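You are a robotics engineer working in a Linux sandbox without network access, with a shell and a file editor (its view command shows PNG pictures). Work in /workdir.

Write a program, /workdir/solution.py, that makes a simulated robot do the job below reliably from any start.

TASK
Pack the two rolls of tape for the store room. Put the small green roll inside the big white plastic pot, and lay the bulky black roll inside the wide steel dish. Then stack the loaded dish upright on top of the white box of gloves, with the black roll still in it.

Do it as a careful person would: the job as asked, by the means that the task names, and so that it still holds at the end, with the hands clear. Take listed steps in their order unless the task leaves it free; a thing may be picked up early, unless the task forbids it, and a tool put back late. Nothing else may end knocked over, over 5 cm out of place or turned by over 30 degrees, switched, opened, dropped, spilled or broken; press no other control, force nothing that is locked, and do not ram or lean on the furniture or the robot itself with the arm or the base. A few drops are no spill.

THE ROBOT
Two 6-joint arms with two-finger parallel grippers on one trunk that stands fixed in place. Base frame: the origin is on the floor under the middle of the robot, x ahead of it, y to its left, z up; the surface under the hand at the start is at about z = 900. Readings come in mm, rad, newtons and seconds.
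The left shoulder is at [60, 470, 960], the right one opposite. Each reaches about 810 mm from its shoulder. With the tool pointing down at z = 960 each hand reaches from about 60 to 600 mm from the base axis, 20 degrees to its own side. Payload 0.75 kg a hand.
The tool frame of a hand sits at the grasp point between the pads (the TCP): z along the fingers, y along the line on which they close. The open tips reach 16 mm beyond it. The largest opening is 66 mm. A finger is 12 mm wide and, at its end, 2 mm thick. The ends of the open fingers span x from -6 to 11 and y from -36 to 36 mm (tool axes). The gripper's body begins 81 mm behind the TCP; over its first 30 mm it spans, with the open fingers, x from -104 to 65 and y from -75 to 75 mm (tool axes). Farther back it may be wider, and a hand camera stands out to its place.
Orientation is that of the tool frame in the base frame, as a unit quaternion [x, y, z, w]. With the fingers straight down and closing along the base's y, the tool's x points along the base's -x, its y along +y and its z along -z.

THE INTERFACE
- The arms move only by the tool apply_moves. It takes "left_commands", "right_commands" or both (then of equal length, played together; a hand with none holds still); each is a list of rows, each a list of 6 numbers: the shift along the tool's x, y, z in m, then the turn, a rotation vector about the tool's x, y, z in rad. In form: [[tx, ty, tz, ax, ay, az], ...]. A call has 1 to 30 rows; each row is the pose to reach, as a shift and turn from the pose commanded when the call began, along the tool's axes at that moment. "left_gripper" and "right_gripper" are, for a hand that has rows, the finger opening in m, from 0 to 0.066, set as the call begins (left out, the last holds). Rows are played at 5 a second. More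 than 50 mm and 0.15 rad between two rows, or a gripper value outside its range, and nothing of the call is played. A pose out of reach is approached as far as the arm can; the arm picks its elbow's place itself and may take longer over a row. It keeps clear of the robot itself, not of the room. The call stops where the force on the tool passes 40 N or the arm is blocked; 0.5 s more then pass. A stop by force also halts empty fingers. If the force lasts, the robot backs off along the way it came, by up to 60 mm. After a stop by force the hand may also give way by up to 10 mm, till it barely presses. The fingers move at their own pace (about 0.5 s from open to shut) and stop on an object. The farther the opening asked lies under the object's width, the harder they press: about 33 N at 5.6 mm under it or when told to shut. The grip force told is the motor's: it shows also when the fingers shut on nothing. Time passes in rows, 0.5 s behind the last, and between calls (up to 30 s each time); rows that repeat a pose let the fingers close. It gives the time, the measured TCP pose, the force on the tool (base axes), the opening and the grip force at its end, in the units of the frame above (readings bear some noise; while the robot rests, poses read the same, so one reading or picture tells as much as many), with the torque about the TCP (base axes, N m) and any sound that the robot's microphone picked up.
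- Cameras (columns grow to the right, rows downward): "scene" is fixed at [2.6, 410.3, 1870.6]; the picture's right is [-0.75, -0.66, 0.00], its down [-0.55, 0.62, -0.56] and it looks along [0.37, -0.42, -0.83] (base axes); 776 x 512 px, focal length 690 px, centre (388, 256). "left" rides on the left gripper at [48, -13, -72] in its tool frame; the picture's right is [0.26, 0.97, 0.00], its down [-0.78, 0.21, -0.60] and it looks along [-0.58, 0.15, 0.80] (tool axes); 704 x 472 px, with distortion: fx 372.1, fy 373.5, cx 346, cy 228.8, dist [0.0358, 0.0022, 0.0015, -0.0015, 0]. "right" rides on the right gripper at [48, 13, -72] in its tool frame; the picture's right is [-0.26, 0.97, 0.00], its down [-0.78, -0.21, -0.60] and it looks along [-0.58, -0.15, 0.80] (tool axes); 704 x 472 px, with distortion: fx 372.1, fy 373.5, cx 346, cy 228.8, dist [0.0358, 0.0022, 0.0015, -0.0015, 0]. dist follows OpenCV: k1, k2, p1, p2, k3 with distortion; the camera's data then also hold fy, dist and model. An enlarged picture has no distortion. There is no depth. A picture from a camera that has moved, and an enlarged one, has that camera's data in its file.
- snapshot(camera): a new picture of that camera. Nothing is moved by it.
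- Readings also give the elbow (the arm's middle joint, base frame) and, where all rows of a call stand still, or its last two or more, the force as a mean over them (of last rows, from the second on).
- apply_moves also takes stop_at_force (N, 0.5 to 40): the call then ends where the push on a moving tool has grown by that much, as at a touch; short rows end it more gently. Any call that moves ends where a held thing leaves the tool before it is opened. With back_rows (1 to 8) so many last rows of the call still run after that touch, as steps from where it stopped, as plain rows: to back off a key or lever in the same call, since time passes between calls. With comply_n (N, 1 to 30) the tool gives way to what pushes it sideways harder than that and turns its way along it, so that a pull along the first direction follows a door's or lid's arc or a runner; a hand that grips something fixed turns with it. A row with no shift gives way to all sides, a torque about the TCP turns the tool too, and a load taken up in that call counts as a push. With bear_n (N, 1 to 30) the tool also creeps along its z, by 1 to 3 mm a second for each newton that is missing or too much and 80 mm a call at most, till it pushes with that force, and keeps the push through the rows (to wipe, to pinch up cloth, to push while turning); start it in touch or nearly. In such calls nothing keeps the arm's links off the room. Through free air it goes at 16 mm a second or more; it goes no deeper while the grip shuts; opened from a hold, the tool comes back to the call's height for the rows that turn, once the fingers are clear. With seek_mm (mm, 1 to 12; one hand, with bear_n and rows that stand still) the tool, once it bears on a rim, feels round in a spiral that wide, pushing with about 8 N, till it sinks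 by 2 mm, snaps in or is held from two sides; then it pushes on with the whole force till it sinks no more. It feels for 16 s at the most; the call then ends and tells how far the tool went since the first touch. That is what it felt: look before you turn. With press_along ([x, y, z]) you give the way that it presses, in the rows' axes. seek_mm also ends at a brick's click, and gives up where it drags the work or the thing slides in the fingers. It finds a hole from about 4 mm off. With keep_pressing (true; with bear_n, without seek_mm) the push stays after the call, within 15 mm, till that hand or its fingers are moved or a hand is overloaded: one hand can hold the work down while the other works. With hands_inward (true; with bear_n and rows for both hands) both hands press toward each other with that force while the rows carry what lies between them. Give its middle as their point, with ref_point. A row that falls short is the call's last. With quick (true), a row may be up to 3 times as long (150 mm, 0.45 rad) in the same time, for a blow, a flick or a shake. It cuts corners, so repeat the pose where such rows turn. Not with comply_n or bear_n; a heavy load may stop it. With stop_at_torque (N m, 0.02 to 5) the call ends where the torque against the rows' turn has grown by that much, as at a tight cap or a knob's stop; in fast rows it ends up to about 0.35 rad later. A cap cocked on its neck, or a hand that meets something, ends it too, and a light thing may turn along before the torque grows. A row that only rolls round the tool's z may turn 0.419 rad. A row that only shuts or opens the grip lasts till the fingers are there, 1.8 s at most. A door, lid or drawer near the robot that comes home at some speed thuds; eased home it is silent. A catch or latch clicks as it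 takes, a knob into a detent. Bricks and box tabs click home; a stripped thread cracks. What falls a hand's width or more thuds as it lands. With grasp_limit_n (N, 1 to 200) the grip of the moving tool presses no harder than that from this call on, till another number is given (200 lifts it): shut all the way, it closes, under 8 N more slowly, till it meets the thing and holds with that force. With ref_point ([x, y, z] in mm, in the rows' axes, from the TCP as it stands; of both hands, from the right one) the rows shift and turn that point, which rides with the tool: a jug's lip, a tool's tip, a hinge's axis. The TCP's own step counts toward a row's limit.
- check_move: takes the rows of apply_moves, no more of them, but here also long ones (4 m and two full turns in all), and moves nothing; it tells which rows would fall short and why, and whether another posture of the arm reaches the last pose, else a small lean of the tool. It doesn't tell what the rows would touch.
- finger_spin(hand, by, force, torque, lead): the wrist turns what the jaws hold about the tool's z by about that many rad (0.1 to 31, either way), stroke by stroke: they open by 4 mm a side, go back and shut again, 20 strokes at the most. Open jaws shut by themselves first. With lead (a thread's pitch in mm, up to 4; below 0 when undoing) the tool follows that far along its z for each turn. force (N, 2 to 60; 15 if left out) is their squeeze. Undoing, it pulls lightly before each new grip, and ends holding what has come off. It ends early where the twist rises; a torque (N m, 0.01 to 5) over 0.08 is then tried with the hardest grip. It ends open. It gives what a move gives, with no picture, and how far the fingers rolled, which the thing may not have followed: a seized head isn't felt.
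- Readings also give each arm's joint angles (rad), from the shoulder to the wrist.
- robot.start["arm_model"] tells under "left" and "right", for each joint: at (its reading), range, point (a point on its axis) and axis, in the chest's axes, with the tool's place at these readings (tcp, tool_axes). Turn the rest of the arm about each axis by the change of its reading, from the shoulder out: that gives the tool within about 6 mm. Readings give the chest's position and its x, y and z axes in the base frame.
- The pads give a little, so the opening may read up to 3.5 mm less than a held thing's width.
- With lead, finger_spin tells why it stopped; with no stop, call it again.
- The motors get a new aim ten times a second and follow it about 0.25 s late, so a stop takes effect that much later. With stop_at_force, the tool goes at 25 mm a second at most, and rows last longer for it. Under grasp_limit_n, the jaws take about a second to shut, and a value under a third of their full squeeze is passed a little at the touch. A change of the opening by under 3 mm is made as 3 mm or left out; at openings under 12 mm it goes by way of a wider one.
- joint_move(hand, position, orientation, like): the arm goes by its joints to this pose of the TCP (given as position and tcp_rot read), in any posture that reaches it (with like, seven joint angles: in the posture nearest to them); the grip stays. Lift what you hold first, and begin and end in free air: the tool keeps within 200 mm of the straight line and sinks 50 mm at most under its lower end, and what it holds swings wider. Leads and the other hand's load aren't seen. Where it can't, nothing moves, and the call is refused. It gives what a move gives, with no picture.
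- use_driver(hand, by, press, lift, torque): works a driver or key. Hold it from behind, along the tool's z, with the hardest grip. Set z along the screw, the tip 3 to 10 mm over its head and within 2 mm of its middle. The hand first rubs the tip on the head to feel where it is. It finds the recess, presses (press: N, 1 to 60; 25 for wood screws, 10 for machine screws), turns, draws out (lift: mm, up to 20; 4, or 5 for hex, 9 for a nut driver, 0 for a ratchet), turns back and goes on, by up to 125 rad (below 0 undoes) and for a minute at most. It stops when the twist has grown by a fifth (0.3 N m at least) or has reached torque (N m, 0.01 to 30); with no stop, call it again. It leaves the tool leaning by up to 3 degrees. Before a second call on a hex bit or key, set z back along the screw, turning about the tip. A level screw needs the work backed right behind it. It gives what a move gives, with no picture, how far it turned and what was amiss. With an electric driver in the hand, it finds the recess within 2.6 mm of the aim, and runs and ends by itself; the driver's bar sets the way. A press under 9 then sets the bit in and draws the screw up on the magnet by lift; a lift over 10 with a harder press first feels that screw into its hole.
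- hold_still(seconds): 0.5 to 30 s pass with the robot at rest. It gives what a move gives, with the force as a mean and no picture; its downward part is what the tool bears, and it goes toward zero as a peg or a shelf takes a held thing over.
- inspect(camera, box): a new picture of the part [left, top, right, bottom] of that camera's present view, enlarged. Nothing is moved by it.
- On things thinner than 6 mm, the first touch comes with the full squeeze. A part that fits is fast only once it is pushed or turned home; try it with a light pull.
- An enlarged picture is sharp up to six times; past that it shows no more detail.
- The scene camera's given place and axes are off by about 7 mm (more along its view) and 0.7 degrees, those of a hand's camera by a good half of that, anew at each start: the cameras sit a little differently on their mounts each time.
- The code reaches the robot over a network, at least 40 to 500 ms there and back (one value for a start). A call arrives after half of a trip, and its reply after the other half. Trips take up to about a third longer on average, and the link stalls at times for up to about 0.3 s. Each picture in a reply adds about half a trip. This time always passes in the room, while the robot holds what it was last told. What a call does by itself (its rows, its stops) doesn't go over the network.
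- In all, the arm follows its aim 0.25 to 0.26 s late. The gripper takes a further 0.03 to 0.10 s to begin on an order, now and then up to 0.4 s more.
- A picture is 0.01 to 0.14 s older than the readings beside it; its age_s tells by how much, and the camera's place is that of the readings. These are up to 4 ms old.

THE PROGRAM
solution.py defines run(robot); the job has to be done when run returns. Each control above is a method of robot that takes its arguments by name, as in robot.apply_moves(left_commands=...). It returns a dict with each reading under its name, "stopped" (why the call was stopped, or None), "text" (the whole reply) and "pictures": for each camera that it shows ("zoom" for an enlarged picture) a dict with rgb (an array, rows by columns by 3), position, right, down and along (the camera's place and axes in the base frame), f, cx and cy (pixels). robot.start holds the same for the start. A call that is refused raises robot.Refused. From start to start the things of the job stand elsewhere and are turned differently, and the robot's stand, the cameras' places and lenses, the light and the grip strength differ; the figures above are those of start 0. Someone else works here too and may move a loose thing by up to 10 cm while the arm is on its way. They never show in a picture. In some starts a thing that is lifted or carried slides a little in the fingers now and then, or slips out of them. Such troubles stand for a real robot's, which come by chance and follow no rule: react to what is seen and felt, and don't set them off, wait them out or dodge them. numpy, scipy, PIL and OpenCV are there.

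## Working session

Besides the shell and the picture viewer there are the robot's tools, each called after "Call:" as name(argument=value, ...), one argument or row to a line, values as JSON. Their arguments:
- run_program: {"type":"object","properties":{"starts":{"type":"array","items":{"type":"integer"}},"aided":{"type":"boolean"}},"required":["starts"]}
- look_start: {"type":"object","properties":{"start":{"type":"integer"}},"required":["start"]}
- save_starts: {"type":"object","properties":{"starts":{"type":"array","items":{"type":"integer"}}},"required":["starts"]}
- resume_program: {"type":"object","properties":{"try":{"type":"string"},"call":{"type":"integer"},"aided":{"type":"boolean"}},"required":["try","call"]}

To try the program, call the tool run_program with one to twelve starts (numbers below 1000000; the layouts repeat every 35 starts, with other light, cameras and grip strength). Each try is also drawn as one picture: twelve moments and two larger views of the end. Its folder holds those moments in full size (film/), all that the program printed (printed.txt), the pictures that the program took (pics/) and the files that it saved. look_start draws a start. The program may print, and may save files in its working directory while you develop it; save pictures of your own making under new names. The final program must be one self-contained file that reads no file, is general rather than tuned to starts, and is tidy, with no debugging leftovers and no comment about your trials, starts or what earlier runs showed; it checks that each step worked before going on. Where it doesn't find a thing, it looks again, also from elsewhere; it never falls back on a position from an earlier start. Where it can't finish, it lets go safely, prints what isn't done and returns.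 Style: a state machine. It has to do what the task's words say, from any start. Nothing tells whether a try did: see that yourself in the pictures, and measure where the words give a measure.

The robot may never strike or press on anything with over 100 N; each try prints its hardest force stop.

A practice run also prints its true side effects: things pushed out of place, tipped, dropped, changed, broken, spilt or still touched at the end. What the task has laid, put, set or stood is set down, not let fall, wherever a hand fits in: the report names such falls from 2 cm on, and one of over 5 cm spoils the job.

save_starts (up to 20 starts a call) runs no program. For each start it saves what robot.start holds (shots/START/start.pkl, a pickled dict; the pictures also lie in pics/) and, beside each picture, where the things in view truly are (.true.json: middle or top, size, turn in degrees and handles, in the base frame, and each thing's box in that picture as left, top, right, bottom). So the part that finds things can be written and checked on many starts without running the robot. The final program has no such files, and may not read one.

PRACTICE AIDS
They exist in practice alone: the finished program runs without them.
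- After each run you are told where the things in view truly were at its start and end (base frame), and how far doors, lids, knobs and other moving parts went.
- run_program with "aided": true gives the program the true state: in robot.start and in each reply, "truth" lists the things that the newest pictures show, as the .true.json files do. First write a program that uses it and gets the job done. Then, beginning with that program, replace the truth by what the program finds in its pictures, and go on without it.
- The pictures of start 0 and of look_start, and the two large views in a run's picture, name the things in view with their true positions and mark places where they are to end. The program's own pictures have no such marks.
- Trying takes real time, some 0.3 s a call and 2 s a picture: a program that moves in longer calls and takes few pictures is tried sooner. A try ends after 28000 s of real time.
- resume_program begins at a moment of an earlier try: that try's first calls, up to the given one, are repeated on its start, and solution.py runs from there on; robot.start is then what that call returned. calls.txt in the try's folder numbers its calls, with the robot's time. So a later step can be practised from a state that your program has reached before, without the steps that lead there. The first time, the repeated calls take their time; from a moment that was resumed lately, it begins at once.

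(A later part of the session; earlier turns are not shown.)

```bash
cd /workdir && cat src/a_head.py src/b_vision.py
```

```text
"""Pack two rolls of tape: green into the pot, black into the dish, the dish onto the glove box.

Units are mm and degrees in the base frame.  Things are found by fitting their known shapes to
edges in the pictures: coarsely with the scene camera, finely with the camera of the working hand.
"""
from copy import copy
from dataclasses import dataclass, replace
from enum import Enum, auto
from functools import cached_property
from itertools import product

import cv2
import numpy as np
from scipy.ndimage import maximum_filter1d
from scipy.optimize import least_squares
from scipy.spatial.transform import Rotation as Rot

UP = np.array([0.0, 0.0, 1.0])
BENCH_Z = 900.0
OPEN = 66.0


def pairwise(items):
    return zip(items, items[1:])


def unit(v):
    return v / np.linalg.norm(v, axis=-1, keepdims=True)


def heading(degrees):
    a = np.radians(degrees)
    return np.stack([np.cos(a), np.sin(a), np.zeros_like(a)], axis=-1)


def bearing(v):
    return float(np.degrees(np.arctan2(v[1], v[0])))


def apart(a, b):
    """Horizontal distance."""
    return np.linalg.norm(np.asarray(a)[..., :2] - np.asarray(b)[..., :2], axis=-1)


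def angle_between(a, b):
    return float(np.degrees(np.arccos(np.clip(unit(a) @ unit(b), -1, 1))))


def turn_onto(a, b):
    """The shortest rotation that takes direction a to direction b."""
    axis = np.cross(unit(a), unit(b))
    return Rot.from_rotvec(axis / (np.linalg.norm(axis) + 1e-12) * np.radians(angle_between(a, b)))


def yaw(degrees):
    return Rot.from_euler("z", degrees, degrees=True)


class Trouble(Exception):
    """A step has not worked; the text tells what was seen or felt."""

# ---------------------------------------------------------------------------------- pictures

class View:
    """One picture with its camera model and the colour channels derived from it."""

    def __init__(self, picture, white=None):
        self.rgb = np.asarray(picture["rgb"], np.float32)
        self.origin = np.array(picture["position"], float)
        self.axes = np.array([picture["right"], picture["down"], picture["along"]], float)
        self.focal = np.array([picture["f"], picture.get("fy", picture["f"])])
        self.centre = np.array([picture["cx"], picture["cy"]])
        self.dist = np.array(picture.get("dist", np.zeros(5)), float)
        self.usable = np.ones(self.rgb.shape[:2], np.float32)
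        self.white = self._bench_colour() if white is None else white
        self.credit_for_hidden = 0.6
        self._tensors = {}

    def _bench_colour(self):
        pixels = self.rgb[::4, ::4].reshape(-1, 3)
        grey = pixels.mean(axis=1)
        low, high = np.percentile(grey, [62, 92])
        return np.median(pixels[(grey >= low) & (grey <= high)], axis=0) + 1.0

    @cached_property
    def channels(self):
        """Brightness and colour relative to the bench, for edges."""
        return self._mix(cv2.GaussianBlur(self.rgb, (0, 0), 0.6) / self.white.astype(np.float32))

    @cached_property
    def tones(self):
        """The same as logarithms, for the colour of surfaces in light or shade."""
        smooth = cv2.GaussianBlur(self.rgb, (0, 0), 0.7) / self.white.astype(np.float32)
        return self._mix(np.log((smooth + 0.12) / 1.12))

    @staticmethod
    def _mix(image):
        r, g, b = cv2.split(image)
        return {"light": (r + g + b) / 3, "green": g - (r + b) / 2, "warm": r - b}

    def project(self, points):
        return self.to_pixels((np.asarray(points) - self.origin) @ self.axes.T)

    def to_pixels(self, local):
        depth = np.maximum(local[..., 2], 1.0)
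        x, y = local[..., 0] / depth, local[..., 1] / depth
        if self.dist.any():
            k1, k2, p1, p2, k3 = self.dist
            r = np.minimum(x * x + y * y, 4.0)
            gain = 1 + r * (k1 + r * (k2 + r * k3))
            x, y = (x * gain + 2 * p1 * x * y + p2 * (r + 2 * x * x),
                    y * gain + 2 * p2 * x * y + p1 * (r + 2 * y * y))
        return np.stack([x, y], axis=-1) * self.focal + self.centre

    def scale_at(self, point):
        """Pixels for each mm."""
        return self.focal[0] / max((point - self.origin) @ self.axes[2], 20.0)

    def sample(self, image, pixels, outside=None):
        flat = np.clip(pixels, -1e4, 1e4).reshape(-1, 2).astype(np.float32)
        count = len(flat)
        flat = np.resize(flat, (-(-count // 512), 512, 2))
        border = cv2.BORDER_REPLICATE if outside is None else cv2.BORDER_CONSTANT
        values = cv2.remap(image, flat, None, cv2.INTER_LINEAR, borderMode=border, borderValue=outside or 0)
        return values.reshape(-1)[:count].reshape(pixels.shape[:-1])

    def sees(self, pixels):
        return self.sample(self.usable, pixels, outside=0) > 0.99

    def without(self, solids, margin):
        """The view with the outlines of convex solids, widened by a margin in mm, marked as unusable."""
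        view = copy(self)
        view.usable, view._tensors = self.usable.copy(), {}
        for solid in solids:
            local = (solid - self.origin) @ self.axes.T
            local = local[local[:, 2] > 4]
            if len(local) > 2:
                hull = cv2.convexHull(np.clip(self.to_pixels(local), -5000, 5000).round().astype(np.int32))
                width = margin * self.focal[0] / max(local[:, 2].max(), 60.0)
                cv2.fillConvexPoly(view.usable, hull, 0.0)
                cv2.polylines(view.usable, [hull], True, 0.0, 2 * int(width) + 1)
        return view

    def edge_directions(self, blur):
        """Two images that hold the doubled direction of the local edge, near 1 long on a clear edge."""
        blur = round(blur, 1)
        if blur not in self._tensors:
            xx = yy = xy = 0
            for image in self.tones.values():
                image = cv2.GaussianBlur(image, (0, 0), 0.3 + 0.3 * blur)
                gx = cv2.Sobel(image, cv2.CV_32F, 1, 0, scale=0.125)
                gy = cv2.Sobel(image, cv2.CV_32F, 0, 1, scale=0.125)
                xx, yy, xy = xx + gx * gx, yy + gy * gy, xy + gx * gy
            xx, yy, xy = (cv2.GaussianBlur(m * self.usable, (0, 0), blur) for m in (xx, yy, xy))
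            total = xx + yy + (0.012 / np.sqrt(blur)) ** 2
            self._tensors[blur] = ((xx - yy) / total, 2 * xy / total)
        return self._tensors[blur]

    def find_edges(self, pixels, normals, channel, sign, reach):
        """Offsets along the normals to the clearest edge nearby, and its contrast."""
        steps = np.arange(-reach - 1, reach + 1.01, 0.5)
        line = pixels[:, None] + steps[:, None] * normals[:, None]
        along = np.stack([-normals[:, 1], normals[:, 0]], axis=-1)[:, None]
        values = sum(self.sample(self.channels[channel], line + k * along) for k in (-1, 0, 1)) / 3
        rise = values[:, 4:] - values[:, :-4]
        rise = np.abs(rise) if sign == 0 else rise * sign
        free = self.sees(line)
        rise = np.where(free[:, 4:] & free[:, :-4], rise, 0.0)
        steps = steps[2:-2]
        peak = np.zeros_like(rise, bool)
        peak[:, 1:-1] = (rise[:, 1:-1] >= rise[:, :-2]) & (rise[:, 1:-1] > rise[:, 2:])
        merit = np.where(peak, np.sqrt(np.maximum(rise, 0)), 0) * np.exp(-0.7 * (steps / reach) ** 2)
        best = np.clip(merit.argmax(axis=1), 1, len(steps) - 2)
        rows = np.arange(len(pixels))
        before, top, after = (rise[rows, best + k] for k in (-1, 0, 1))
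        shift = np.clip(0.25 * (after - before) / np.maximum(2 * top - before - after, 1e-6), -0.25, 0.25)
        return steps[best] + shift, np.where(merit.max(axis=1) > 0, top, 0.0)


# ------------------------------------------------------------------------------------ shapes

@dataclass(frozen=True)
class Edge:
    """Points on one visible edge of a thing, and the way a channel changes along their normals."""
    points: np.ndarray
    tangents: np.ndarray
    normals: np.ndarray
    channel: str
    sign: int


@dataclass(frozen=True)
class Patch:
    """Points on a surface; at a share of them a channel has to lie between two bounds."""
    points: np.ndarray
    channel: str
    low: float
    high: float
    share: float = 0.8


@dataclass(frozen=True)
class Place:
    """Where a thing is: the middle of its underside, its upward axis and its turn about that.

    A place from a picture also tells the share of the thing's edges in view (seen), the share of
    those that were found (outline), and that share weighted by the match of its colours (quality).
    """
    foot: np.ndarray
    up: np.ndarray
    turn: float = 0.0
    seen: float = 1.0
    outline: float = 0.0
    quality: float = 0.0

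    @property
    def rotation(self):
        return turn_onto(UP, self.up) * yaw(self.turn)

    @property
    def tilt(self):
        return angle_between(self.up, UP)

    def at(self, height):
        return self.foot + height * self.up

    def to_base(self, points):
        return self.rotation.apply(points) + self.foot

    def moved(self, shift):
        return replace(self, foot=self.foot + shift)

    def swung(self, turn, about):
        return replace(self, foot=about + turn.apply(self.foot - about), up=turn.apply(self.up))


SPOKES = heading(np.arange(0.0, 360.0, 5.0))


def circle(radius, height, channel, sign, keep=slice(None)):
    spokes = SPOKES[keep]
    return Edge(radius * spokes + height * UP, np.cross(UP, spokes), spokes, channel, sign)


def segment(a, b, normal, channel, sign, count):
    a, b = np.array(a, float), np.array(b, float)
    points = a + np.linspace(0.08, 0.92, count)[:, None] * (b - a)
    return Edge(points, np.tile(unit(b - a), (count, 1)), np.tile(normal, (count, 1)), channel, sign)


def ring(radius, height):
    return radius * SPOKES[::3] + height * UP


def flanks(eye, low, high, channel, sign, count):
    """The two straight outlines of a cone between the (radius, height) pairs low and high."""
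    slope = (high[0] - low[0]) / (high[1] - low[1])
    cosine = (low[0] + slope * (eye[2] - low[1])) / max(np.hypot(eye[0], eye[1]), 1e-6)
    if abs(cosine) > 0.9:
        return []
    spokes = heading(bearing(eye) + np.degrees(np.arccos(cosine)) * np.array([-1, 1]))
    return [segment(low[0] * s + low[1] * UP, high[0] * s + high[1] * UP, s, channel, sign, count) for s in spokes]


def through_opening(eye, radius, height, opening, top):
    """Which points of a circle inside a vessel can be seen through its opening."""
    points = radius * SPOKES + height * UP
    crossing = points + (eye - points) * (top - height) / max(eye[2] - height, 1.0)
    return np.hypot(crossing[:, 0], crossing[:, 1]) < opening


class Round:
    """A thing that looks the same however it is turned about its axis."""
    turns = turn_play = (0.0,)

    @cached_property
    def hull(self):
        return np.vstack([ring(self.foot_radius, 0), ring(self.radius, self.height)])

    @cached_property
    def columns(self):
        """Upright cylinders that cover the thing, as x, y, radius and height."""
        return np.array([[0, 0, self.radius, self.height]], float)


class Roll(Round):
    def __init__(self, name, radius, core, bore, height, core_edge, outline, face):
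        self.name, self.radius, self.core, self.bore, self.height = name, radius, core, bore, height
        self.core_edge, self.outline, self.face = core_edge, outline, face
        self.foot_radius = radius

    def edges(self, eye):
        facing = SPOKES @ eye - self.radius
        return [circle(self.core, self.height, *self.core_edge),
                circle(self.bore, self.height, "light", 0),
                circle(self.radius, self.height, *self.outline, facing < 0),
                circle(self.radius, 0, *self.outline, facing > 0),
                *flanks(eye, (self.radius, 0), (self.radius, self.height), *self.outline, 5)]

    def patches(self, eye):
        inner_wall = SPOKES[SPOKES @ eye < 0.4 * np.hypot(eye[0], eye[1])][::2]
        core = (self.bore + 0.6) * inner_wall + self.height * UP
        return [Patch(ring((self.core + self.radius) / 2, self.height), *self.face),
                Patch(core, "warm", 0.10, 9)]


class RollFace(Roll):
    """A roll of which only the upper face shows, as in the dish or in the hand."""

    def edges(self, eye):
        return super().edges(eye)[:2]


class Pot(Round):
    name = "pot"
    radius, height, floor, foot_radius = 62.0, 130.0, 4.0, 54.0

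    def edges(self, eye):
        slope = (self.radius - self.foot_radius) / self.height
        facing = SPOKES @ eye - self.foot_radius - slope * eye[2]
        return [circle(self.radius - 2, self.height, "light", 1),
                circle(self.radius, self.height, "light", 0),
                circle(self.foot_radius, 2, "light", -1, facing > 0),
                *flanks(eye, (self.foot_radius, 0), (self.radius - 1, self.height), "light", 0, 10)]

    def patches(self, eye):
        points = np.vstack([ring(54, self.height), ring(35, self.height)])
        return [Patch(points, "light", -0.9, 9), Patch(points, "warm", -0.10, 0.10)]


class Dish(Round):
    name = "dish"
    radius, height, floor, floor_radius, foot_radius = 74.6, 42.0, 14.0, 62.9, 62.0

    def edges(self, eye):
        inside = through_opening(eye, self.floor_radius, self.floor, self.radius - 6, self.height)
        return [circle(self.radius, self.height - 1, "light", 0),
                circle(self.floor_radius, self.floor, "light", 0, inside)]

    def patches(self, eye):
        points = ring(68, self.height)
        return [Patch(points, "light", -9, -0.08), Patch(points, "warm", -0.15, 0.22)]


class Beaker(Round):
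    """No part of the job, but a tall obstacle of clear glass, of which little shows but its dark rim."""
    name = "beaker"
    radius, height, foot_radius = 37.0, 95.0, 35.0

    def edges(self, eye):
        return [circle(35.8, self.height - 1, "light", 1), circle(33.6, self.height - 1, "light", -1),
                *flanks(eye, (34.5, 0), (34.5, self.height), "light", 0, 8)]

    def patches(self, eye):
        points = np.vstack([ring(29, self.height), ring(15, self.height), ring(42, self.height)])
        return [Patch(points, "light", -0.5, 9, 0.7), Patch(points, "warm", -0.12, 0.12, 0.7)]


class Box:
    """White, with blue print and a light blue band on its top and a dark strip round its foot."""
    name = "box of gloves"
    length, width, height = 213.0, 120.0, 66.0
    radius = 60.0
    turns, turn_play = np.arange(0.0, 360.0, 5.0), (-4.0, 0.0, 4.0)
    hull = np.array([(x, y, z) for x in (-107, 107) for y in (-61, 61) for z in (0, 66)], float)
    columns = np.array([(x, y, 33, 66) for x in (-81, -27, 27, 81) for y in (-33, 33)], float)

    def _row(self, y, half=100.0, count=14):
        return np.array([(x, y, self.height) for x in np.linspace(-half, half, count)])

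    def _sides_facing(self, eye):
        return [y for y in (-self.width / 2, self.width / 2) if eye[1] * np.sign(y) > 0.25 * eye[2]]

    def edges(self, eye):
        x, y, z = self.length / 2, self.width / 2, self.height
        across, along = np.array([0.0, 1, 0]), np.array([1.0, 0, 0])
        lines = [(y - 2.5, "light", -1), (-35.5, "light", 1), (-y, "warm", -1)]
        return ([segment((-x, at, z), (x, at, z), across, channel, sign, 24) for at, channel, sign in lines]
                + [segment((s * x, -y, z), (s * x, y, z), s * along, "light", 0, 14) for s in (-1, 1)]
                + [segment((s * x, -y, z), (s * x, -37, z), s * along, "warm", 1, 5) for s in (-1, 1)]
                + [segment((s * 85, -13, z), (s * 85, 0, z), s * along, "warm", 1, 5) for s in (-1, 1)]
                + [segment((-x, at, 7), (x, at, 7), UP, "light", 1, 16) for at in self._sides_facing(eye)])

    def patches(self, eye):
        blank = np.vstack([self._row(-28.0), self._row(33.0), self._row(10.0, count=10)])
        margins = np.vstack([self._row(y, half, count=2) for y in (-9, -1) for half in (92, 99)])
        return [Patch(np.vstack([self._row(-44.0, count=6), self._row(-55.0, count=7)]), "warm", -9, -0.07),
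                Patch(self._row(-5.0, 82.0, count=19), "warm", -9, -0.15, 0.45),
                Patch(blank, "warm", -0.17, 0.08), Patch(blank, "light", -0.35, 9),
                Patch(margins, "warm", -0.17, 0.08, 0.9)]


GREEN = Roll("green roll", 31.0, 20.5, 17.3, 19.0, ("green", 1), ("green", -1), ("green", 0.16, 9))
BLACK_LOOKS = ("black roll", 57.5, 41.0, 38.0, 48.0, ("warm", -1), ("light", 1), ("light", -9, -0.55))
BLACK, BLACK_FACE = Roll(*BLACK_LOOKS), RollFace(*BLACK_LOOKS)
POT, DISH, BOX, BEAKER = Pot(), Dish(), Box(), Beaker()


# ----------------------------------------------------------------------------------- fitting

def in_picture(view, place, points, tangents, normals):
    """Pixels of edge points and their unit normals in the picture."""
    rotation = place.rotation
    world = rotation.apply(points) + place.foot
    pixels = view.project(world)
    along = unit(view.project(world + 0.5 * rotation.apply(tangents)) - pixels + 1e-9)
    across = np.stack([along[:, 1], -along[:, 0]], axis=-1)
    outward = view.project(world + 0.5 * rotation.apply(normals)) - pixels
    return pixels, across * np.where((across * outward).sum(axis=1) < 0, -1, 1)[:, None]


def visible_edges(view, shape, place):
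    eye = place.rotation.inv().apply(view.origin - place.foot)
    return [edge for edge in shape.edges(eye) if len(edge.points)]


def colour_match(view, shape, place, shifts):
    """For each shift of the thing, how well the colours of its surfaces agree, from 0 to 1."""
    rotation = place.rotation
    match = np.ones(len(shifts))
    for patch in shape.patches(rotation.inv().apply(view.origin - place.foot)):
        likely = match > 0.1
        if not likely.any():
            break
        pixels = view.project(rotation.apply(patch.points) + place.foot + shifts[likely, None])
        values = view.sample(view.tones[patch.channel], pixels)
        agree = np.clip(np.minimum(values - patch.low, patch.high - values) / 0.08 + 0.5, 0, 1)
        seen = view.sees(pixels)
        agreeing = (agree * seen).sum(axis=1) / patch.share + view.credit_for_hidden
        match[likely] *= np.minimum(agreeing / (seen.sum(axis=1) + 1), 1)
    return match


def search(view, shape, near, span, step, turns=None):
    """Try a grid of level shifts round a place; gives (score, place) for the best of each turn."""
    line = np.arange(-span, span + step / 2, step)
    shifts = np.stack([*np.meshgrid(line, line), np.zeros((len(line), len(line)))], axis=-1).reshape(-1, 3)
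    cosines, sines = view.edge_directions(float(np.clip(0.55 * step * view.scale_at(near.foot), 1.0, 5.0)))
    results = []
    for turn in [near.turn] if turns is None else turns:
        place = replace(near, turn=turn)
        colour = colour_match(view, shape, place, shifts)
        likely = colour > max(0.4 * colour.max(), 0.15)
        if not likely.any():
            continue
        edges = visible_edges(view, shape, place)
        points, tangents, normals = (np.vstack([getattr(e, part)[::2] for e in edges])
                                     for part in ("points", "tangents", "normals"))
        _, n = in_picture(view, place, points, tangents, normals)
        pixels = view.project(place.rotation.apply(points) + place.foot + shifts[likely, None])
        agree = (view.sample(cosines, pixels) * (n[:, 0] ** 2 - n[:, 1] ** 2)
                 + view.sample(sines, pixels) * 2 * n[:, 0] * n[:, 1])
        seen = view.sees(pixels)
        score = (agree * seen).sum(axis=1) / (0.7 * seen.sum(axis=1) + 0.3 * len(points)) * colour[likely]
        results.append((score.max(), replace(place, foot=place.foot + shifts[likely][score.argmax()])))
    return results


def refine(view, shape, start, height_play, tilt_play, reach=5.0):
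    """Fit the thing's edges to the picture; height and tilt are held near the start by their play."""
    pivot = start.at(shape.height)
    base = start.rotation

    def place_of(x):
        rotation = Rot.from_rotvec([x[3], x[4], 0], degrees=True) * base
        up = rotation.apply(UP)
        return Place(pivot + x[:3] - shape.height * up, up, start.turn + x[5])

    plays = np.array([100, 100, height_play, tilt_play, tilt_play, 30 if shape is BOX else 1e-2])
    scale = view.scale_at(pivot)
    slack = max(0.35 * scale, 0.7)
    x = np.zeros(6)
    for share in (1.0, 0.7, 0.45, 0.3, 0.2):
        place = place_of(x)
        points, targets, normals, weights, seen = [], [], [], [], []
        for edge in visible_edges(view, shape, place):
            pixels, n = in_picture(view, place, edge.points, edge.tangents, edge.normals)
            offset, contrast = view.find_edges(pixels, n, edge.channel, edge.sign, max(share * reach * scale, 2.0))
            points.append(edge.points)
            targets.append(pixels + offset[:, None] * n)
            normals.append(n)
            seen.append(view.sees(pixels))
            weights.append(np.clip(contrast / 0.02 - 0.3, 0, 1) * seen[-1])
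        points, targets, normals, weights, seen = map(np.concatenate, (points, targets, normals, weights, seen))

        def misses(x):
            trial = place_of(x)
            return ((view.project(trial.rotation.apply(points) + trial.foot) - targets) * normals).sum(axis=1)

        for _ in range(4):
            miss = misses(x)
            slopes = np.stack([(misses(x + 0.01 * e) - miss) / 0.01 for e in np.eye(6)], axis=-1)
            trust = weights / (1 + (miss / (slack * (1 + 3 * share ** 2))) ** 2) / (3 * slack) ** 2
            x = x - np.linalg.solve(slopes.T @ (slopes * trust[:, None]) + np.diag(plays ** -2.0),
                                    slopes.T @ (trust * miss) + x / plays ** 2)
    place = place_of(x)
    outline = (weights * (np.abs(misses(x)) < 1.5 * slack)).sum() / max(seen.sum(), 30)
    colour = colour_match(view, shape, place, np.zeros((1, 3)))[0]
    return replace(place, seen=seen.mean(), outline=outline, quality=outline * colour)


def locate(view, shape, near, span, height_play=6.0, tilt_play=3.0, turns=None):
    """The best fit of a thing within a span of where it is expected, or None."""
    step = float(np.clip(span / 14, 2.0, 4.0))
    found = sorted(search(view, shape, near, span, step, turns), key=lambda result: -result[0])
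    fits = [refine(view, shape, place, height_play, tilt_play) for _, place in found[:2]]
    return max(fits, key=lambda place: place.quality, default=None)


def survey(view, shape, height=BENCH_Z):
    """Candidates for a thing anywhere on the reachable part of the bench, the best first."""
    found = []
    for x in (280, 420, 560, 700):
        for y in range(-560, 561, 140):
            near = Place(np.array([x, y, height], float), UP)
            found += search(view, shape, near, 72, 6.0 if shape is BOX else 3.0, shape.turns)
    best = []
    for _, place in sorted(found, key=lambda result: -result[0]):
        if len(best) < 3 and all(apart(place.foot, other.foot) > 25 for other in best):
            best.append(place)
    return best


def clutter(view):
    """Columns where the picture leaves room for something to stand, since no bare bench shows through."""
    light = cv2.GaussianBlur(view.tones["light"], (0, 0), 0.8)
    slope = np.hypot(cv2.Sobel(light, cv2.CV_32F, 1, 0), cv2.Sobel(light, cv2.CV_32F, 0, 1)) / 8
    tinted = np.maximum(np.abs(view.tones["green"]), np.abs(view.tones["warm"])) > 0.12
    busy = (((slope > 0.022) | tinted | (light < -0.6)) & (view.usable > 0)).astype(np.uint8)
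    size = int(60 * view.scale_at(np.array([500.0, 0.0, BENCH_Z]))) | 1
    busy = cv2.morphologyEx(busy, cv2.MORPH_CLOSE, cv2.getStructuringElement(cv2.MORPH_ELLIPSE, (size, size)))
    cells = np.stack(np.meshgrid(np.arange(150, 850, 14.0), np.arange(-700, 700, 14.0),
                                 BENCH_Z + np.arange(10, 131, 10.0), indexing="ij"), axis=-1)
    covered = view.sample(busy * view.usable, view.project(cells), outside=0) > 0.5
    heights = 10 * np.logical_and.accumulate(covered, axis=2).sum(axis=2).astype(np.uint8)
    heights = cv2.morphologyEx(heights, cv2.MORPH_OPEN, np.ones((3, 3), np.uint8))
    bare = ~covered[:, :, 0] & view.sees(view.project(cells[:, :, 0]))
    behind_front_edge = maximum_filter1d(np.cumsum(bare, axis=0), 15, axis=1) > 5
    keep = (heights >= 40) & behind_front_edge
    return np.column_stack([cells[keep][:, 0, :2], np.full(keep.sum(), 10.0), BENCH_Z + heights[keep]])


def room(points, columns):
    """For each point its distance from the nearest of some upright cylinders; below 0 inside one."""
    beside = apart(points[:, None], columns) - columns[:, 2]
    above = points[:, None, 2] - columns[:, 3]
    outside = np.hypot(np.maximum(beside, 0), np.maximum(above, 0))
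    return (outside + np.minimum(np.maximum(beside, above), 0)).min(axis=1, initial=500.0)


# ---------------------------------------------------------------------- the hand in its camera

def finger_point(side, gap, x, y, z):
    """A point of one finger in the tool frame; y counts outward from the inner face of its tip."""
    return np.array([x, side * (gap / 2 + y), z])


def finger_outline(gap):
    """Points and directions on the straight outlines of both fingers, and the side each belongs to."""
    ridges = [((8.2, 2.8, 16), (13.6, 13.5, -10), 12), ((-0.5, 0, 16), (7.3, 0, 16), 6),
              ((-14.5, 3.5, -21), (-1.4, 0, 16), 12)]
    points, directions, sides = [], [], []
    for side in (-1, 1):
        for a, b, count in ridges:
            edge = segment(finger_point(side, gap, *a), finger_point(side, gap, *b), UP, "light", 1, count)
            points.append(edge.points)
            directions.append(edge.tangents)
            sides += [side] * count
    return np.vstack(points), np.vstack(directions), np.array(sides)


def finger_solids(gap):
    """Convex pieces that cover the fingers."""
    levels = [(16, -1.4, 8.2, 0, 2.8), (-30, -17.8, 17.8, 4.3, 23), (-38, -21, 23, 5, 27),
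              (-47, -24, 28.5, 6, 28), (-56, -26, 26, 6.5, 28)]
    return [np.array([finger_point(side, gap, x, y, z) for z, x0, x1, y0, y1 in levels[k:k + 2]
                      for x in np.linspace(x0, x1, 4) for y in (y0, y1)])
            for side in (-1, 1) for k in range(len(levels) - 1)]


class HandCamera:
    """A hand's camera, whose place on its mount is measured from the fingers that it sees."""

    def __init__(self, side):
        self.nominal = np.array([48.3, -12.9 * side, -72.0])
        self.axes = np.array([[0.256 * side, 0.9667, 0], [-0.7755, 0.2054 * side, -0.597],
                              [-0.5772, 0.1527 * side, 0.8023]])
        self.origin, self.quality = self.nominal, 0.3
        self.brightest, self.white = 0, None

    @property
    def measured(self):
        return self.quality > 0.8

    def calibrate(self, picture):
        """The open fingers are dark, so they stand out in the brightest that each pixel has shown so far."""
        self.brightest = np.maximum(self.brightest, picture["rgb"])
        view = View({**picture, "rgb": self.brightest})
        points, directions, sides = finger_outline(OPEN)
        origin = self.nominal

        def pixels_of(origin, points=points):
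            return view.to_pixels((points - origin) @ self.axes.T)

        for reach in (45, 25, 12, 5, 3):
            pixels = pixels_of(origin)
            along = unit(pixels_of(origin, points + directions) - pixels)
            normals = sides[:, None] * np.stack([along[:, 1], -along[:, 0]], axis=-1)
            offset, contrast = view.find_edges(pixels, normals, "light", 1, reach)
            targets, clear = pixels + offset[:, None] * normals, contrast > 0.1

            def misses(origin):
                return np.r_[((pixels_of(origin) - targets) * normals).sum(axis=1) * clear, (origin - self.nominal) / 6]

            origin = least_squares(misses, origin, loss="cauchy", f_scale=max(reach / 6, 1)).x
        good = clear & (np.abs(misses(origin)[:-3]) < 1.2)
        quality = min(good[sides == side].mean() for side in (-1, 1))
        if quality > self.quality and np.linalg.norm(origin - self.nominal) < 15:
            self.origin, self.quality = origin, quality

    def view(self, picture, position, rotation, gap):
        """A picture seen from a pose of the hand.  Shut fingers hide too much of the bench to judge its colour."""
        wide_open = gap > OPEN - 0.6
        if wide_open and self.quality < 0.95:
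            self.calibrate(picture)
        view = View(picture, None if wide_open else self.white)
        self.white = view.white
        view.origin = position + rotation.apply(self.origin)
        view.axes = rotation.apply(self.axes)
        fingers = [position + rotation.apply(solid) for solid in finger_solids(gap)]
        return view.without(fingers, 1.0 if self.measured else 5.0)
```

```bash
cd /workdir && cat src/c_arm.py src/d_bench.py
```

```text
# -------------------------------------------------------------------------------------- arms

DOWN = Rot.from_quat([0.0, 1.0, 0.0, 0.0])
CRUISE_Z = BENCH_Z + 190
FRICTION = 6.0
ROWS_IN_A_CALL = 24
TIP = np.array([3.4, 0.0, 16.0])
RAIL = np.array([(x, y, -73) for x in (-20, 20) for y in (-75, -38, 0, 38, 75)], float)
CAMERA_BLOCK = np.array([(x, y, -71) for x in (42, 63) for y in (-28, 28)], float)
HOUSING = np.array([(x, y, z) for x in (-104, -62) for y in (-24, 24) for z in (-94, -135)], float)
BODY = np.vstack([RAIL, CAMERA_BLOCK, HOUSING, ring(50, -130)[::3], ring(50, -200)[::3]])


def hand_points(gap):
    """Points on the outside of the hand, in the tool frame."""
    levels = [(3, 3, 16), (8, 13, -8), (15, 23, -30), (22, 28, -50)]
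    return np.vstack([BODY, [finger_point(side, gap, s * x, y, z)
                             for x, y, z in levels for side in (-1, 1) for s in (-1, 1)]])


def rod(a, b, radius):
    ball = radius * unit(np.array([p for p in product((-1.0, 0.0, 1.0), repeat=3) if any(p)]))
    return np.vstack([a + ball, b + ball])


@dataclass(frozen=True)
class Pose:
    position: np.ndarray
    rotation: Rot

    def moved(self, shift):
        return Pose(self.position + shift, self.rotation)

    def raised_to(self, height):
        return self.moved(UP * max(height - self.position[2], 0))

    def turn_to(self, other):
        return np.degrees((other.rotation * self.rotation.inv()).magnitude())

    def steps_to(self, other, count):
        turn = (other.rotation * self.rotation.inv()).as_rotvec()
        return [Pose(self.position + t * (other.position - self.position), Rot.from_rotvec(t * turn) * self.rotation)
                for t in np.linspace(0, 1, count + 1)[1:]]

    def to_base(self, points):
        return self.rotation.apply(points) + self.position

    def to_tool(self, points):
        return self.rotation.inv().apply(points - self.position)


class Link:
    """The robot's controls together with its newest readings."""

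    def __init__(self, robot):
        self.robot = robot
        self.readings = robot.start

    def call(self, control, **arguments):
        try:
            reply = getattr(self.robot, control)(**arguments)
        except self.robot.Refused as refusal:
            raise Trouble(f"{control} was refused: {refusal}") from refusal
        if "left_position" in reply:
            self.readings = reply
        return reply


class Arm:
    """One arm.  Its poses are the readings, corrected by the skew that its camera has measured."""

    def __init__(self, link, name):
        self.link, self.name = link, name
        self.side = 1 if name == "left" else -1
        start = link.robot.start
        model = start["arm_model"][name]
        shoulder, elbow, wrist = (np.array(model["point"][k]) for k in (1, 3, 5))
        self.shoulder = shoulder + start["chest position"]
        self.upper, self.fore = np.linalg.norm(elbow - shoulder), np.linalg.norm(wrist - elbow)
        self.hand = np.linalg.norm(model["tcp"] - wrist)
        self.camera = HandCamera(self.side)
        self.camera.calibrate(start["pictures"][name])
        self.skew, self.levelled = Rot.identity(), False
        self.aim = self._read_rotation()

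    def _read(self, what):
        return np.array(self.link.readings[f"{self.name}_{what}"], float)

    def _read_rotation(self):
        return Rot.from_quat(self._read("tcp_rot"))

    @property
    def pose(self):
        return Pose(self._read("position"), self.skew * self._read_rotation())

    @property
    def gap(self):
        return float(self._read("finger_gap"))

    def view(self):
        picture = self.link.call("snapshot", camera=self.name)["pictures"][self.name]
        return self.camera.view(picture, self.pose.position, self.pose.rotation, self.gap)

    def find(self, view, shape, near, span):
        """The best fit of a thing in a view of the hand's camera, whose tilt and height are not quite known."""
        here, fits = self.pose.position, []
        tilts = [Rot.from_rotvec((3 if self.levelled else 4.5) * s, degrees=True) for s in SPOKES[::12]]

        def merit(fit):
            upright = fit.swung(turn_onto(fit.up, UP), here)
            return fit.quality - 0.01 * np.clip(abs(upright.foot[2] - near.foot[2]) - 3, 0, 15)

        for rise, tilt in product((0, -8, 8), [Rot.identity(), *tilts]):
            guess = near.moved(rise * UP).swung(tilt, here)
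            fit = locate(view, shape, guess, span, 12.0, 5.0, near.turn + np.array(shape.turn_play))
            if fit:
                fits += [fit, refine(view, shape, refine(view, shape, fit, 12.0, 5.0, reach=10.0), 12.0, 5.0)]
                if max(map(merit, fits)) > 0.85:
                    break
        return max(fits, key=merit, default=None)

    def level_by(self, up):
        """Correct the skew by a direction just seen that is known to be upward; gives the correction."""
        turn = turn_onto(up, UP)
        self.skew, self.levelled = turn * self.skew, True
        return turn

    def posture(self, pose):
        """Shoulder-to-wrist distance, bend of the wrist, roll of the hand, elbow and wrist for a pose."""
        _, across, axis = (self.skew.as_matrix().T @ pose.rotation.as_matrix()).T
        wrist = pose.position - self.hand * axis
        distance = np.linalg.norm(wrist - self.shoulder)
        line = (wrist - self.shoulder) / distance
        run = min((distance ** 2 + self.upper ** 2 - self.fore ** 2) / (2 * distance), self.upper)
        elbow = self.shoulder + run * line + np.sqrt(self.upper ** 2 - run ** 2) * unit(UP - line[2] * line)
        hinge = unit(np.cross(wrist - elbow, axis))
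        roll = np.degrees(np.arctan2(np.cross(hinge, across) @ axis, hinge @ across))
        return distance, angle_between(wrist - elbow, axis), roll, elbow, wrist

    def roll(self, pose):
        return self.posture(pose)[2]

    def solids(self, pose):
        """Convex pieces that cover the arm in a pose."""
        *_, elbow, wrist = self.posture(pose)
        return [rod(self.shoulder, elbow, 50), rod(elbow, wrist, 55), rod(wrist, pose.to_base(-110 * UP), 50),
                pose.to_base(np.vstack([HOUSING, RAIL - 25 * UP, RAIL])),
                pose.to_base(np.vstack([CAMERA_BLOCK, CAMERA_BLOCK - 35 * UP])),
                pose.to_base(np.vstack(finger_solids(self.gap)))]

    def slack(self, pose, most_roll=168.0):
        """How far a pose lies inside the arm's limits: 25 is ample, and below 0 it is outside.

        The elbow has to stay well bent, since friction reads as a great force along a stretched arm.
        """
        distance, bend, roll, _, _ = self.posture(pose)
        return min(0.35 * (self.upper + self.fore - 10 - distance), distance - 170,
                   3 * (123 - bend), 3 * (bend - 15), 3 * (most_roll - abs(roll)))

    def leaned(self, rotation, towards, degrees):
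        """A rotation of the hand, with the fingers tipped away from the shoulder and towards a point."""
        return Rot.from_rotvec(unit(np.cross(towards - self.shoulder, UP)) * degrees, degrees=True) * rotation

    def within_reach(self, pose):
        """The pose, with the hand leaning as far as it takes to reach it."""
        best, most = pose, -np.inf
        for lean in range(0, 61, 3):
            trial = Pose(pose.position, self.leaned(pose.rotation, pose.position, lean))
            slack = self.slack(trial, most_roll=np.inf)
            if slack > most:
                best, most = trial, slack
            if most > 20:
                break
        return best

    def between(self, a, b, count, lean):
        """Poses from a to b on a straight line, with the hand rolling the way that its joint allows.

        A hand that may lean keeps the direction of its lean as it rolls.  Any other turns about the
        vertical, so that its load stays level.
        """
        tips, turns = [], []
        for pose in (a, b):
            tip = turn_onto(-UP, pose.rotation.apply(UP))
            turn = bearing((tip.inv() * pose.rotation).apply([-1.0, 0, 0]))
            natural = bearing(pose.position - self.shoulder) - self.roll(pose)
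            turns.append(natural + (turn - natural + 180) % 360 - 180)
            tips.append((tip if lean else yaw(-turn) * tip * yaw(turn)).as_rotvec())
        poses = []
        for t in np.linspace(0, 1, count + 1)[1:]:
            tip, turn = Rot.from_rotvec((1 - t) * tips[0] + t * tips[1]), yaw((1 - t) * turns[0] + t * turns[1])
            poses.append(Pose((1 - t) * a.position + t * b.position, (tip * turn if lean else turn * tip) * DOWN))
        return poses

    def line(self, a, b, step, turn_step, lean):
        """Poses from a to b, no more than a step and a turn apart."""
        turn = sum(p.turn_to(q) for p, q in pairwise([a] + self.between(a, b, 4, lean)))
        count = 1 + int(max(np.linalg.norm(b.position - a.position) / step, turn / turn_step))
        poses = self.between(a, b, count, lean)
        if lean:
            poses = [self.within_reach(p) for p in poses[:-1]] + [b]
        return [pose for p, q in pairwise([a] + poses) for pose in p.steps_to(q, 1 + int(p.turn_to(q) / turn_step))]

    def play(self, poses, gap=None):
        """Send poses as rows, each as a change from the pose now read, which makes up for the soft joints."""
        here = self.pose
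        for first in range(0, len(poses), ROWS_IN_A_CALL):
            chunk = poses[first:first + ROWS_IN_A_CALL]
            turns = [self.skew.inv() * p.rotation * here.rotation.inv() * self.skew for p in chunk]
            rows = [[*(self.aim.inv().apply(p.position - here.position) / 1000),
                     *self.aim.inv().apply(turn.as_rotvec())] for p, turn in zip(chunk, turns)]
            arguments = {f"{self.name}_commands": [[float(v) for v in row] for row in rows]}
            if gap is not None:
                arguments[f"{self.name}_gripper"] = min(gap, OPEN) / 1000
            stopped = self.link.call("apply_moves", **arguments)["stopped"]
            self.aim, here = turns[-1] * self.aim, chunk[-1]
            if stopped or (self.aim * self._read_rotation().inv()).magnitude() > np.radians(5):
                self.aim = self._read_rotation()
            if stopped:
                raise Trouble(f"the {self.name} arm was stopped: {stopped}")

    def move(self, *targets, step=30.0, turn_step=7.0, gap=None, lean=False):
        poses = [self.pose]
        for target in targets:
            poses += self.line(poses[-1], target, step, turn_step, lean)
        self.play(poses[1:] + poses[-1:], gap)

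    def travel(self, goal):
        """Take the empty hand to a pose, above all that stands on the bench, and open it."""
        if self.pose.position[2] < CRUISE_Z - 20:
            self.move(self.within_reach(self.pose.raised_to(CRUISE_Z)), step=18.0, lean=True)
        self.move(self.within_reach(goal.raised_to(CRUISE_Z)), step=35.0, gap=OPEN, lean=True)
        if goal.position[2] < CRUISE_Z:
            self.move(goal, step=15.0, lean=True)

    def settle(self, target):
        for _ in range(4):
            if np.linalg.norm(self.pose.position - target.position) < 1.5:
                break
            self.move(target, step=4.0, turn_step=2.0)

    def feel_way(self, poses, back, weight=0.0):
        """Go through poses that lead against the direction back; tells whether a touch has ended that.

        Friction shows as force too and may stall the hand for a moment.  So a touch is a push far
        beyond the usual one, or a lesser push that holds the hand back twice over.
        """
        pushes = [FRICTION - weight]
        for pose in poses:
            usual = max(np.median(pushes), pushes[0])
            for _ in range(2):
                self.move(pose, step=5.0, turn_step=2.0)
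                push, lag = self._read("ft_force") @ back, (self.pose.position - pose.position) @ back
                if push > usual + 10:
                    return True
                if push < usual + 3 or lag < 1.5:
                    break
            else:
                return True
            pushes.append(push)
        return False

    def set_gap(self, gap):
        self.play([self.pose] * 6, gap)


# ------------------------------------------------------------------------------------- bench

WORK_AREA = np.array([(x, y, BENCH_Z + 20) for x in range(260, 661, 50) for y in range(-480, 481, 60)])


class Bench:
    """Where the things are, kept up to date with the scene camera.

    That camera's mounting is uncertain, so it is shifted till it agrees with the working hand.
    """

    def __init__(self, link, arms):
        self.link, self.arms = link, arms
        self.places = {}
        self.in_scene, self.first_seen = {}, {}
        self.not_there, self.failed_grasps = [], []
        self.shift, self.paired = np.zeros(3), False
        self.clutter = self.glass = np.zeros((0, 4))
        self.scene = View(link.robot.start["pictures"]["scene"])

    @property
    def dish_loaded(self):
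        roll, dish = self.places.get(BLACK), self.places.get(DISH)
        return bool(roll and dish and apart(roll.foot, dish.foot) < 60)

    def looks_of(self, shape):
        return BLACK_FACE if shape is BLACK and self.dish_loaded else shape

    def forget(self, *shapes):
        for shape in shapes:
            self.places.pop(shape, None)
            self.in_scene.pop(shape, None)

    def columns(self, without=()):
        """The known things as upright cylinders."""
        columns = [np.zeros((0, 4))]
        for shape, place in self.places.items():
            if shape not in without:
                middles = place.to_base(shape.columns[:, :3] * (1, 1, 0))
                columns.append(np.column_stack([middles[:, :2], shape.columns[:, 2],
                                                place.foot[2] + shape.columns[:, 3]]))
        return np.vstack(columns)

    def in_front_of(self, shape, place, eye):
        """The other things that may hide part of a thing from an eye."""
        def distance(s, p):
            return np.linalg.norm(p.at(s.height) - eye)

        return [p.to_base(s.hull) for s, p in self.places.items()
                if s is not shape and (s, shape) != (DISH, BLACK) and place.foot[2] < p.foot[2] + s.height - 15
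                and (distance(s, p) < distance(shape, place) or (s, shape) == (BLACK, DISH))]

    def pair(self, shape, by_hand):
        """Shift the scene camera, and all that it has seen, so that it sees a thing where the hand does.

        Unless the camera sees the thing at this moment, a wide difference means that the thing was moved.
        """
        in_view = shape in self.refresh([shape])
        if shape in self.in_scene:
            error = (by_hand.foot - self.in_scene[shape].foot) * (1, 1, 0)
            if np.linalg.norm(self.shift + error) < 48 and (in_view or not self.paired or np.linalg.norm(error) < 22):
                self.shift, self.paired = self.shift + error, True
                self.in_scene, self.first_seen = ({s: p.moved(error) for s, p in places.items()}
                                                  for places in (self.in_scene, self.first_seen))
                self.clutter, self.glass = self.clutter + (*error, 0), self.glass + (*error, 0)
                self.places.update(self.in_scene)
            else:
                del self.in_scene[shape]
        self.places[shape] = by_hand

    def refresh(self, shapes, load=()):
        """Check that things are still in their places and search for those that are not; gives those seen."""
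        self.scene = View(self.link.call("snapshot", camera="scene")["pictures"]["scene"])
        self.scene.origin += self.shift
        robot = [solid for arm in self.arms for solid in arm.solids(arm.pose)] + list(load)
        seen = []
        for shape in shapes:
            known = self.in_scene.get(shape) or self.places.get(shape)
            fit = known and self._fit(self.scene, robot, shape, known, 10 if shape in self.in_scene else 30)
            if not (fit and fit.quality > 0.55 and fit.seen > 0.3):
                fit = self._search(robot, shape, known)
            if fit:
                if not known or fit.seen > 0.6 or (fit.quality > 0.7 and apart(fit.foot, known.foot) > 30):
                    self._note(shape, fit)
                elif apart(fit.foot, known.foot) > 15:
                    continue
                seen.append(shape)
            elif known and self._share_in_view(robot, shape, known) > 0.7:
                self.forget(shape)
        if self.dish_loaded and self.places[BLACK] is self.in_scene.get(BLACK):
            floor = self.places[DISH].foot[2] + DISH.floor
            self.places[BLACK] = self.in_scene[BLACK] = self._along_sight(self.places[BLACK], BLACK, floor)
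        return seen

    def map_clutter(self):
        view = self.scene.without([solid for arm in self.arms for solid in arm.solids(arm.pose)], 20)
        self.clutter = clutter(self._without_known(view))
        self.map_glass(view)

    def map_glass(self, view):
        view = self._without_known(view)
        for place in survey(view, BEAKER):
            fit = locate(view, BEAKER, place, 6, 4.0, 1.0)
            if fit and fit.quality > 0.6 and fit.seen > 0.25 and self._has_room(BEAKER, fit):
                self.glass = BEAKER.columns + (*fit.at(BEAKER.height)[:2], 0, BENCH_Z)
                return

    def hidden_by(self, arm, pose):
        """The share of the work area that an arm would hide from the scene camera."""
        return 1 - self.scene.without(arm.solids(pose), 25).sees(self.scene.project(WORK_AREA)).mean()

    def _without_known(self, view):
        return view.without([place.to_base(shape.hull) for shape, place in self.places.items()], 8)

    def _masked(self, view, robot, shape, place):
        return view.without(robot, 8 if self.paired else 15).without(self.in_front_of(shape, place, view.origin), 2)

    def _share_in_view(self, robot, shape, place):
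        view = self._masked(self.scene, robot, shape, place)
        return view.sees(view.project(place.to_base(shape.hull[shape.hull[:, 2] > 0]))).mean()

    def _fit(self, view, robot, shape, near, span):
        fit = locate(self._masked(view, robot, shape, near), self.looks_of(shape), replace(near, up=UP), span, 4.0, 0.7)
        return fit and self._along_sight(replace(fit, up=UP), shape, near.foot[2])

    def _along_sight(self, place, shape, height):
        """The place that looks the same to the scene camera, but stands at another height."""
        sight = place.at(shape.height) - self.scene.origin
        return place.moved(sight * (height - place.foot[2]) / sight[2])

    def _zoom(self, shape, place):
        pixels = self.scene.project(place.to_base(shape.hull))
        size = np.array(self.scene.usable.shape[::-1])
        half = size * min(max(0.75 * (np.ptp(pixels, axis=0) / size).max(), 0.09), 0.45)
        middle = np.clip((pixels.min(axis=0) + pixels.max(axis=0)) / 2, half, size - half)
        box = [int(v) for v in (*(middle - half), *(middle + half))]
        view = View(self.link.call("inspect", camera="scene", box=box)["pictures"]["zoom"], self.scene.white)
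        view.origin += self.shift
        return view

    def _has_room(self, shape, place):
        others = self.columns(without=(shape, BLACK, DISH) if shape in (BLACK, DISH) else (shape,))
        return room(place.at(15)[None], others)[0] > 0.5 * shape.radius

    def _search(self, robot, shape, known):
        """Look for a thing all over the bench and on the box, and make sure of it in an enlarged picture."""
        view, candidates = self.scene.without(robot, 8), []
        if shape is DISH and BLACK in self.places:
            view = view.without([self.places[BLACK].to_base(BLACK.hull)], 2)
        for height in [BENCH_Z] + [BENCH_Z + BOX.height] * (shape in (GREEN, BLACK, DISH)):
            for place in survey(view, BLACK_FACE if shape is BLACK else shape, height):
                place = self._resting(shape, place)
                if place and self._has_room(shape, place):
                    candidates.append(self._fit(self.scene, robot, shape, place, 6))
        best = None
        for place in sorted(filter(None, candidates), key=lambda p: -p.quality)[:3]:
            if place.quality > 0.3 and not (best and best.quality > 0.72):
                fit = self._fit(self._zoom(shape, place), robot, shape, place, 10)
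                if fit and self._credible(shape, fit, known) and not (best and best.quality > fit.quality):
                    best = fit
        return best

    def _credible(self, shape, fit, known):
        """A fit far from the last known place, or where a hand has looked in vain, has to be a better one."""
        in_vain = any(s is shape and apart(p.foot, fit.foot) < 25 for s, p in self.not_there)
        far = known and apart(known.foot, fit.foot) > 150
        return fit.seen > 0.3 and fit.quality > (0.75 if in_vain or far else 0.58)

    def doubt(self, shape):
        """A hand has looked for a thing in vain, so drop its place if that rests on a weak fit alone."""
        place = self.places[shape]
        if place is self.in_scene.get(shape) and place.quality < 0.75:
            self.not_there.append((shape, place))
            self.forget(shape)

    def _resting(self, shape, place):
        """A candidate at the height of what would bear it there, or None where it would float."""
        if shape is BLACK and DISH in self.places:
            inside = self._along_sight(place, shape, self.places[DISH].foot[2] + DISH.floor)
            if apart(inside.foot, self.places[DISH].foot) < 20:
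                return inside
        on_box = BOX in self.places and room(place.at(-10)[None], self.columns(without=set(self.places) - {BOX}))[0] < 0
        return place if on_box or place.foot[2] < BENCH_Z + 20 else None

    def _note(self, shape, fit):
        self.first_seen.setdefault(shape, fit)
        before = self.in_scene.get(shape) or self.places.get(shape)
        if shape not in self.in_scene or apart(fit.foot, before.foot) > 6:
            self.in_scene[shape] = fit
        if before is None or apart(fit.foot, before.foot) > 6:
            self.places[shape] = fit
```

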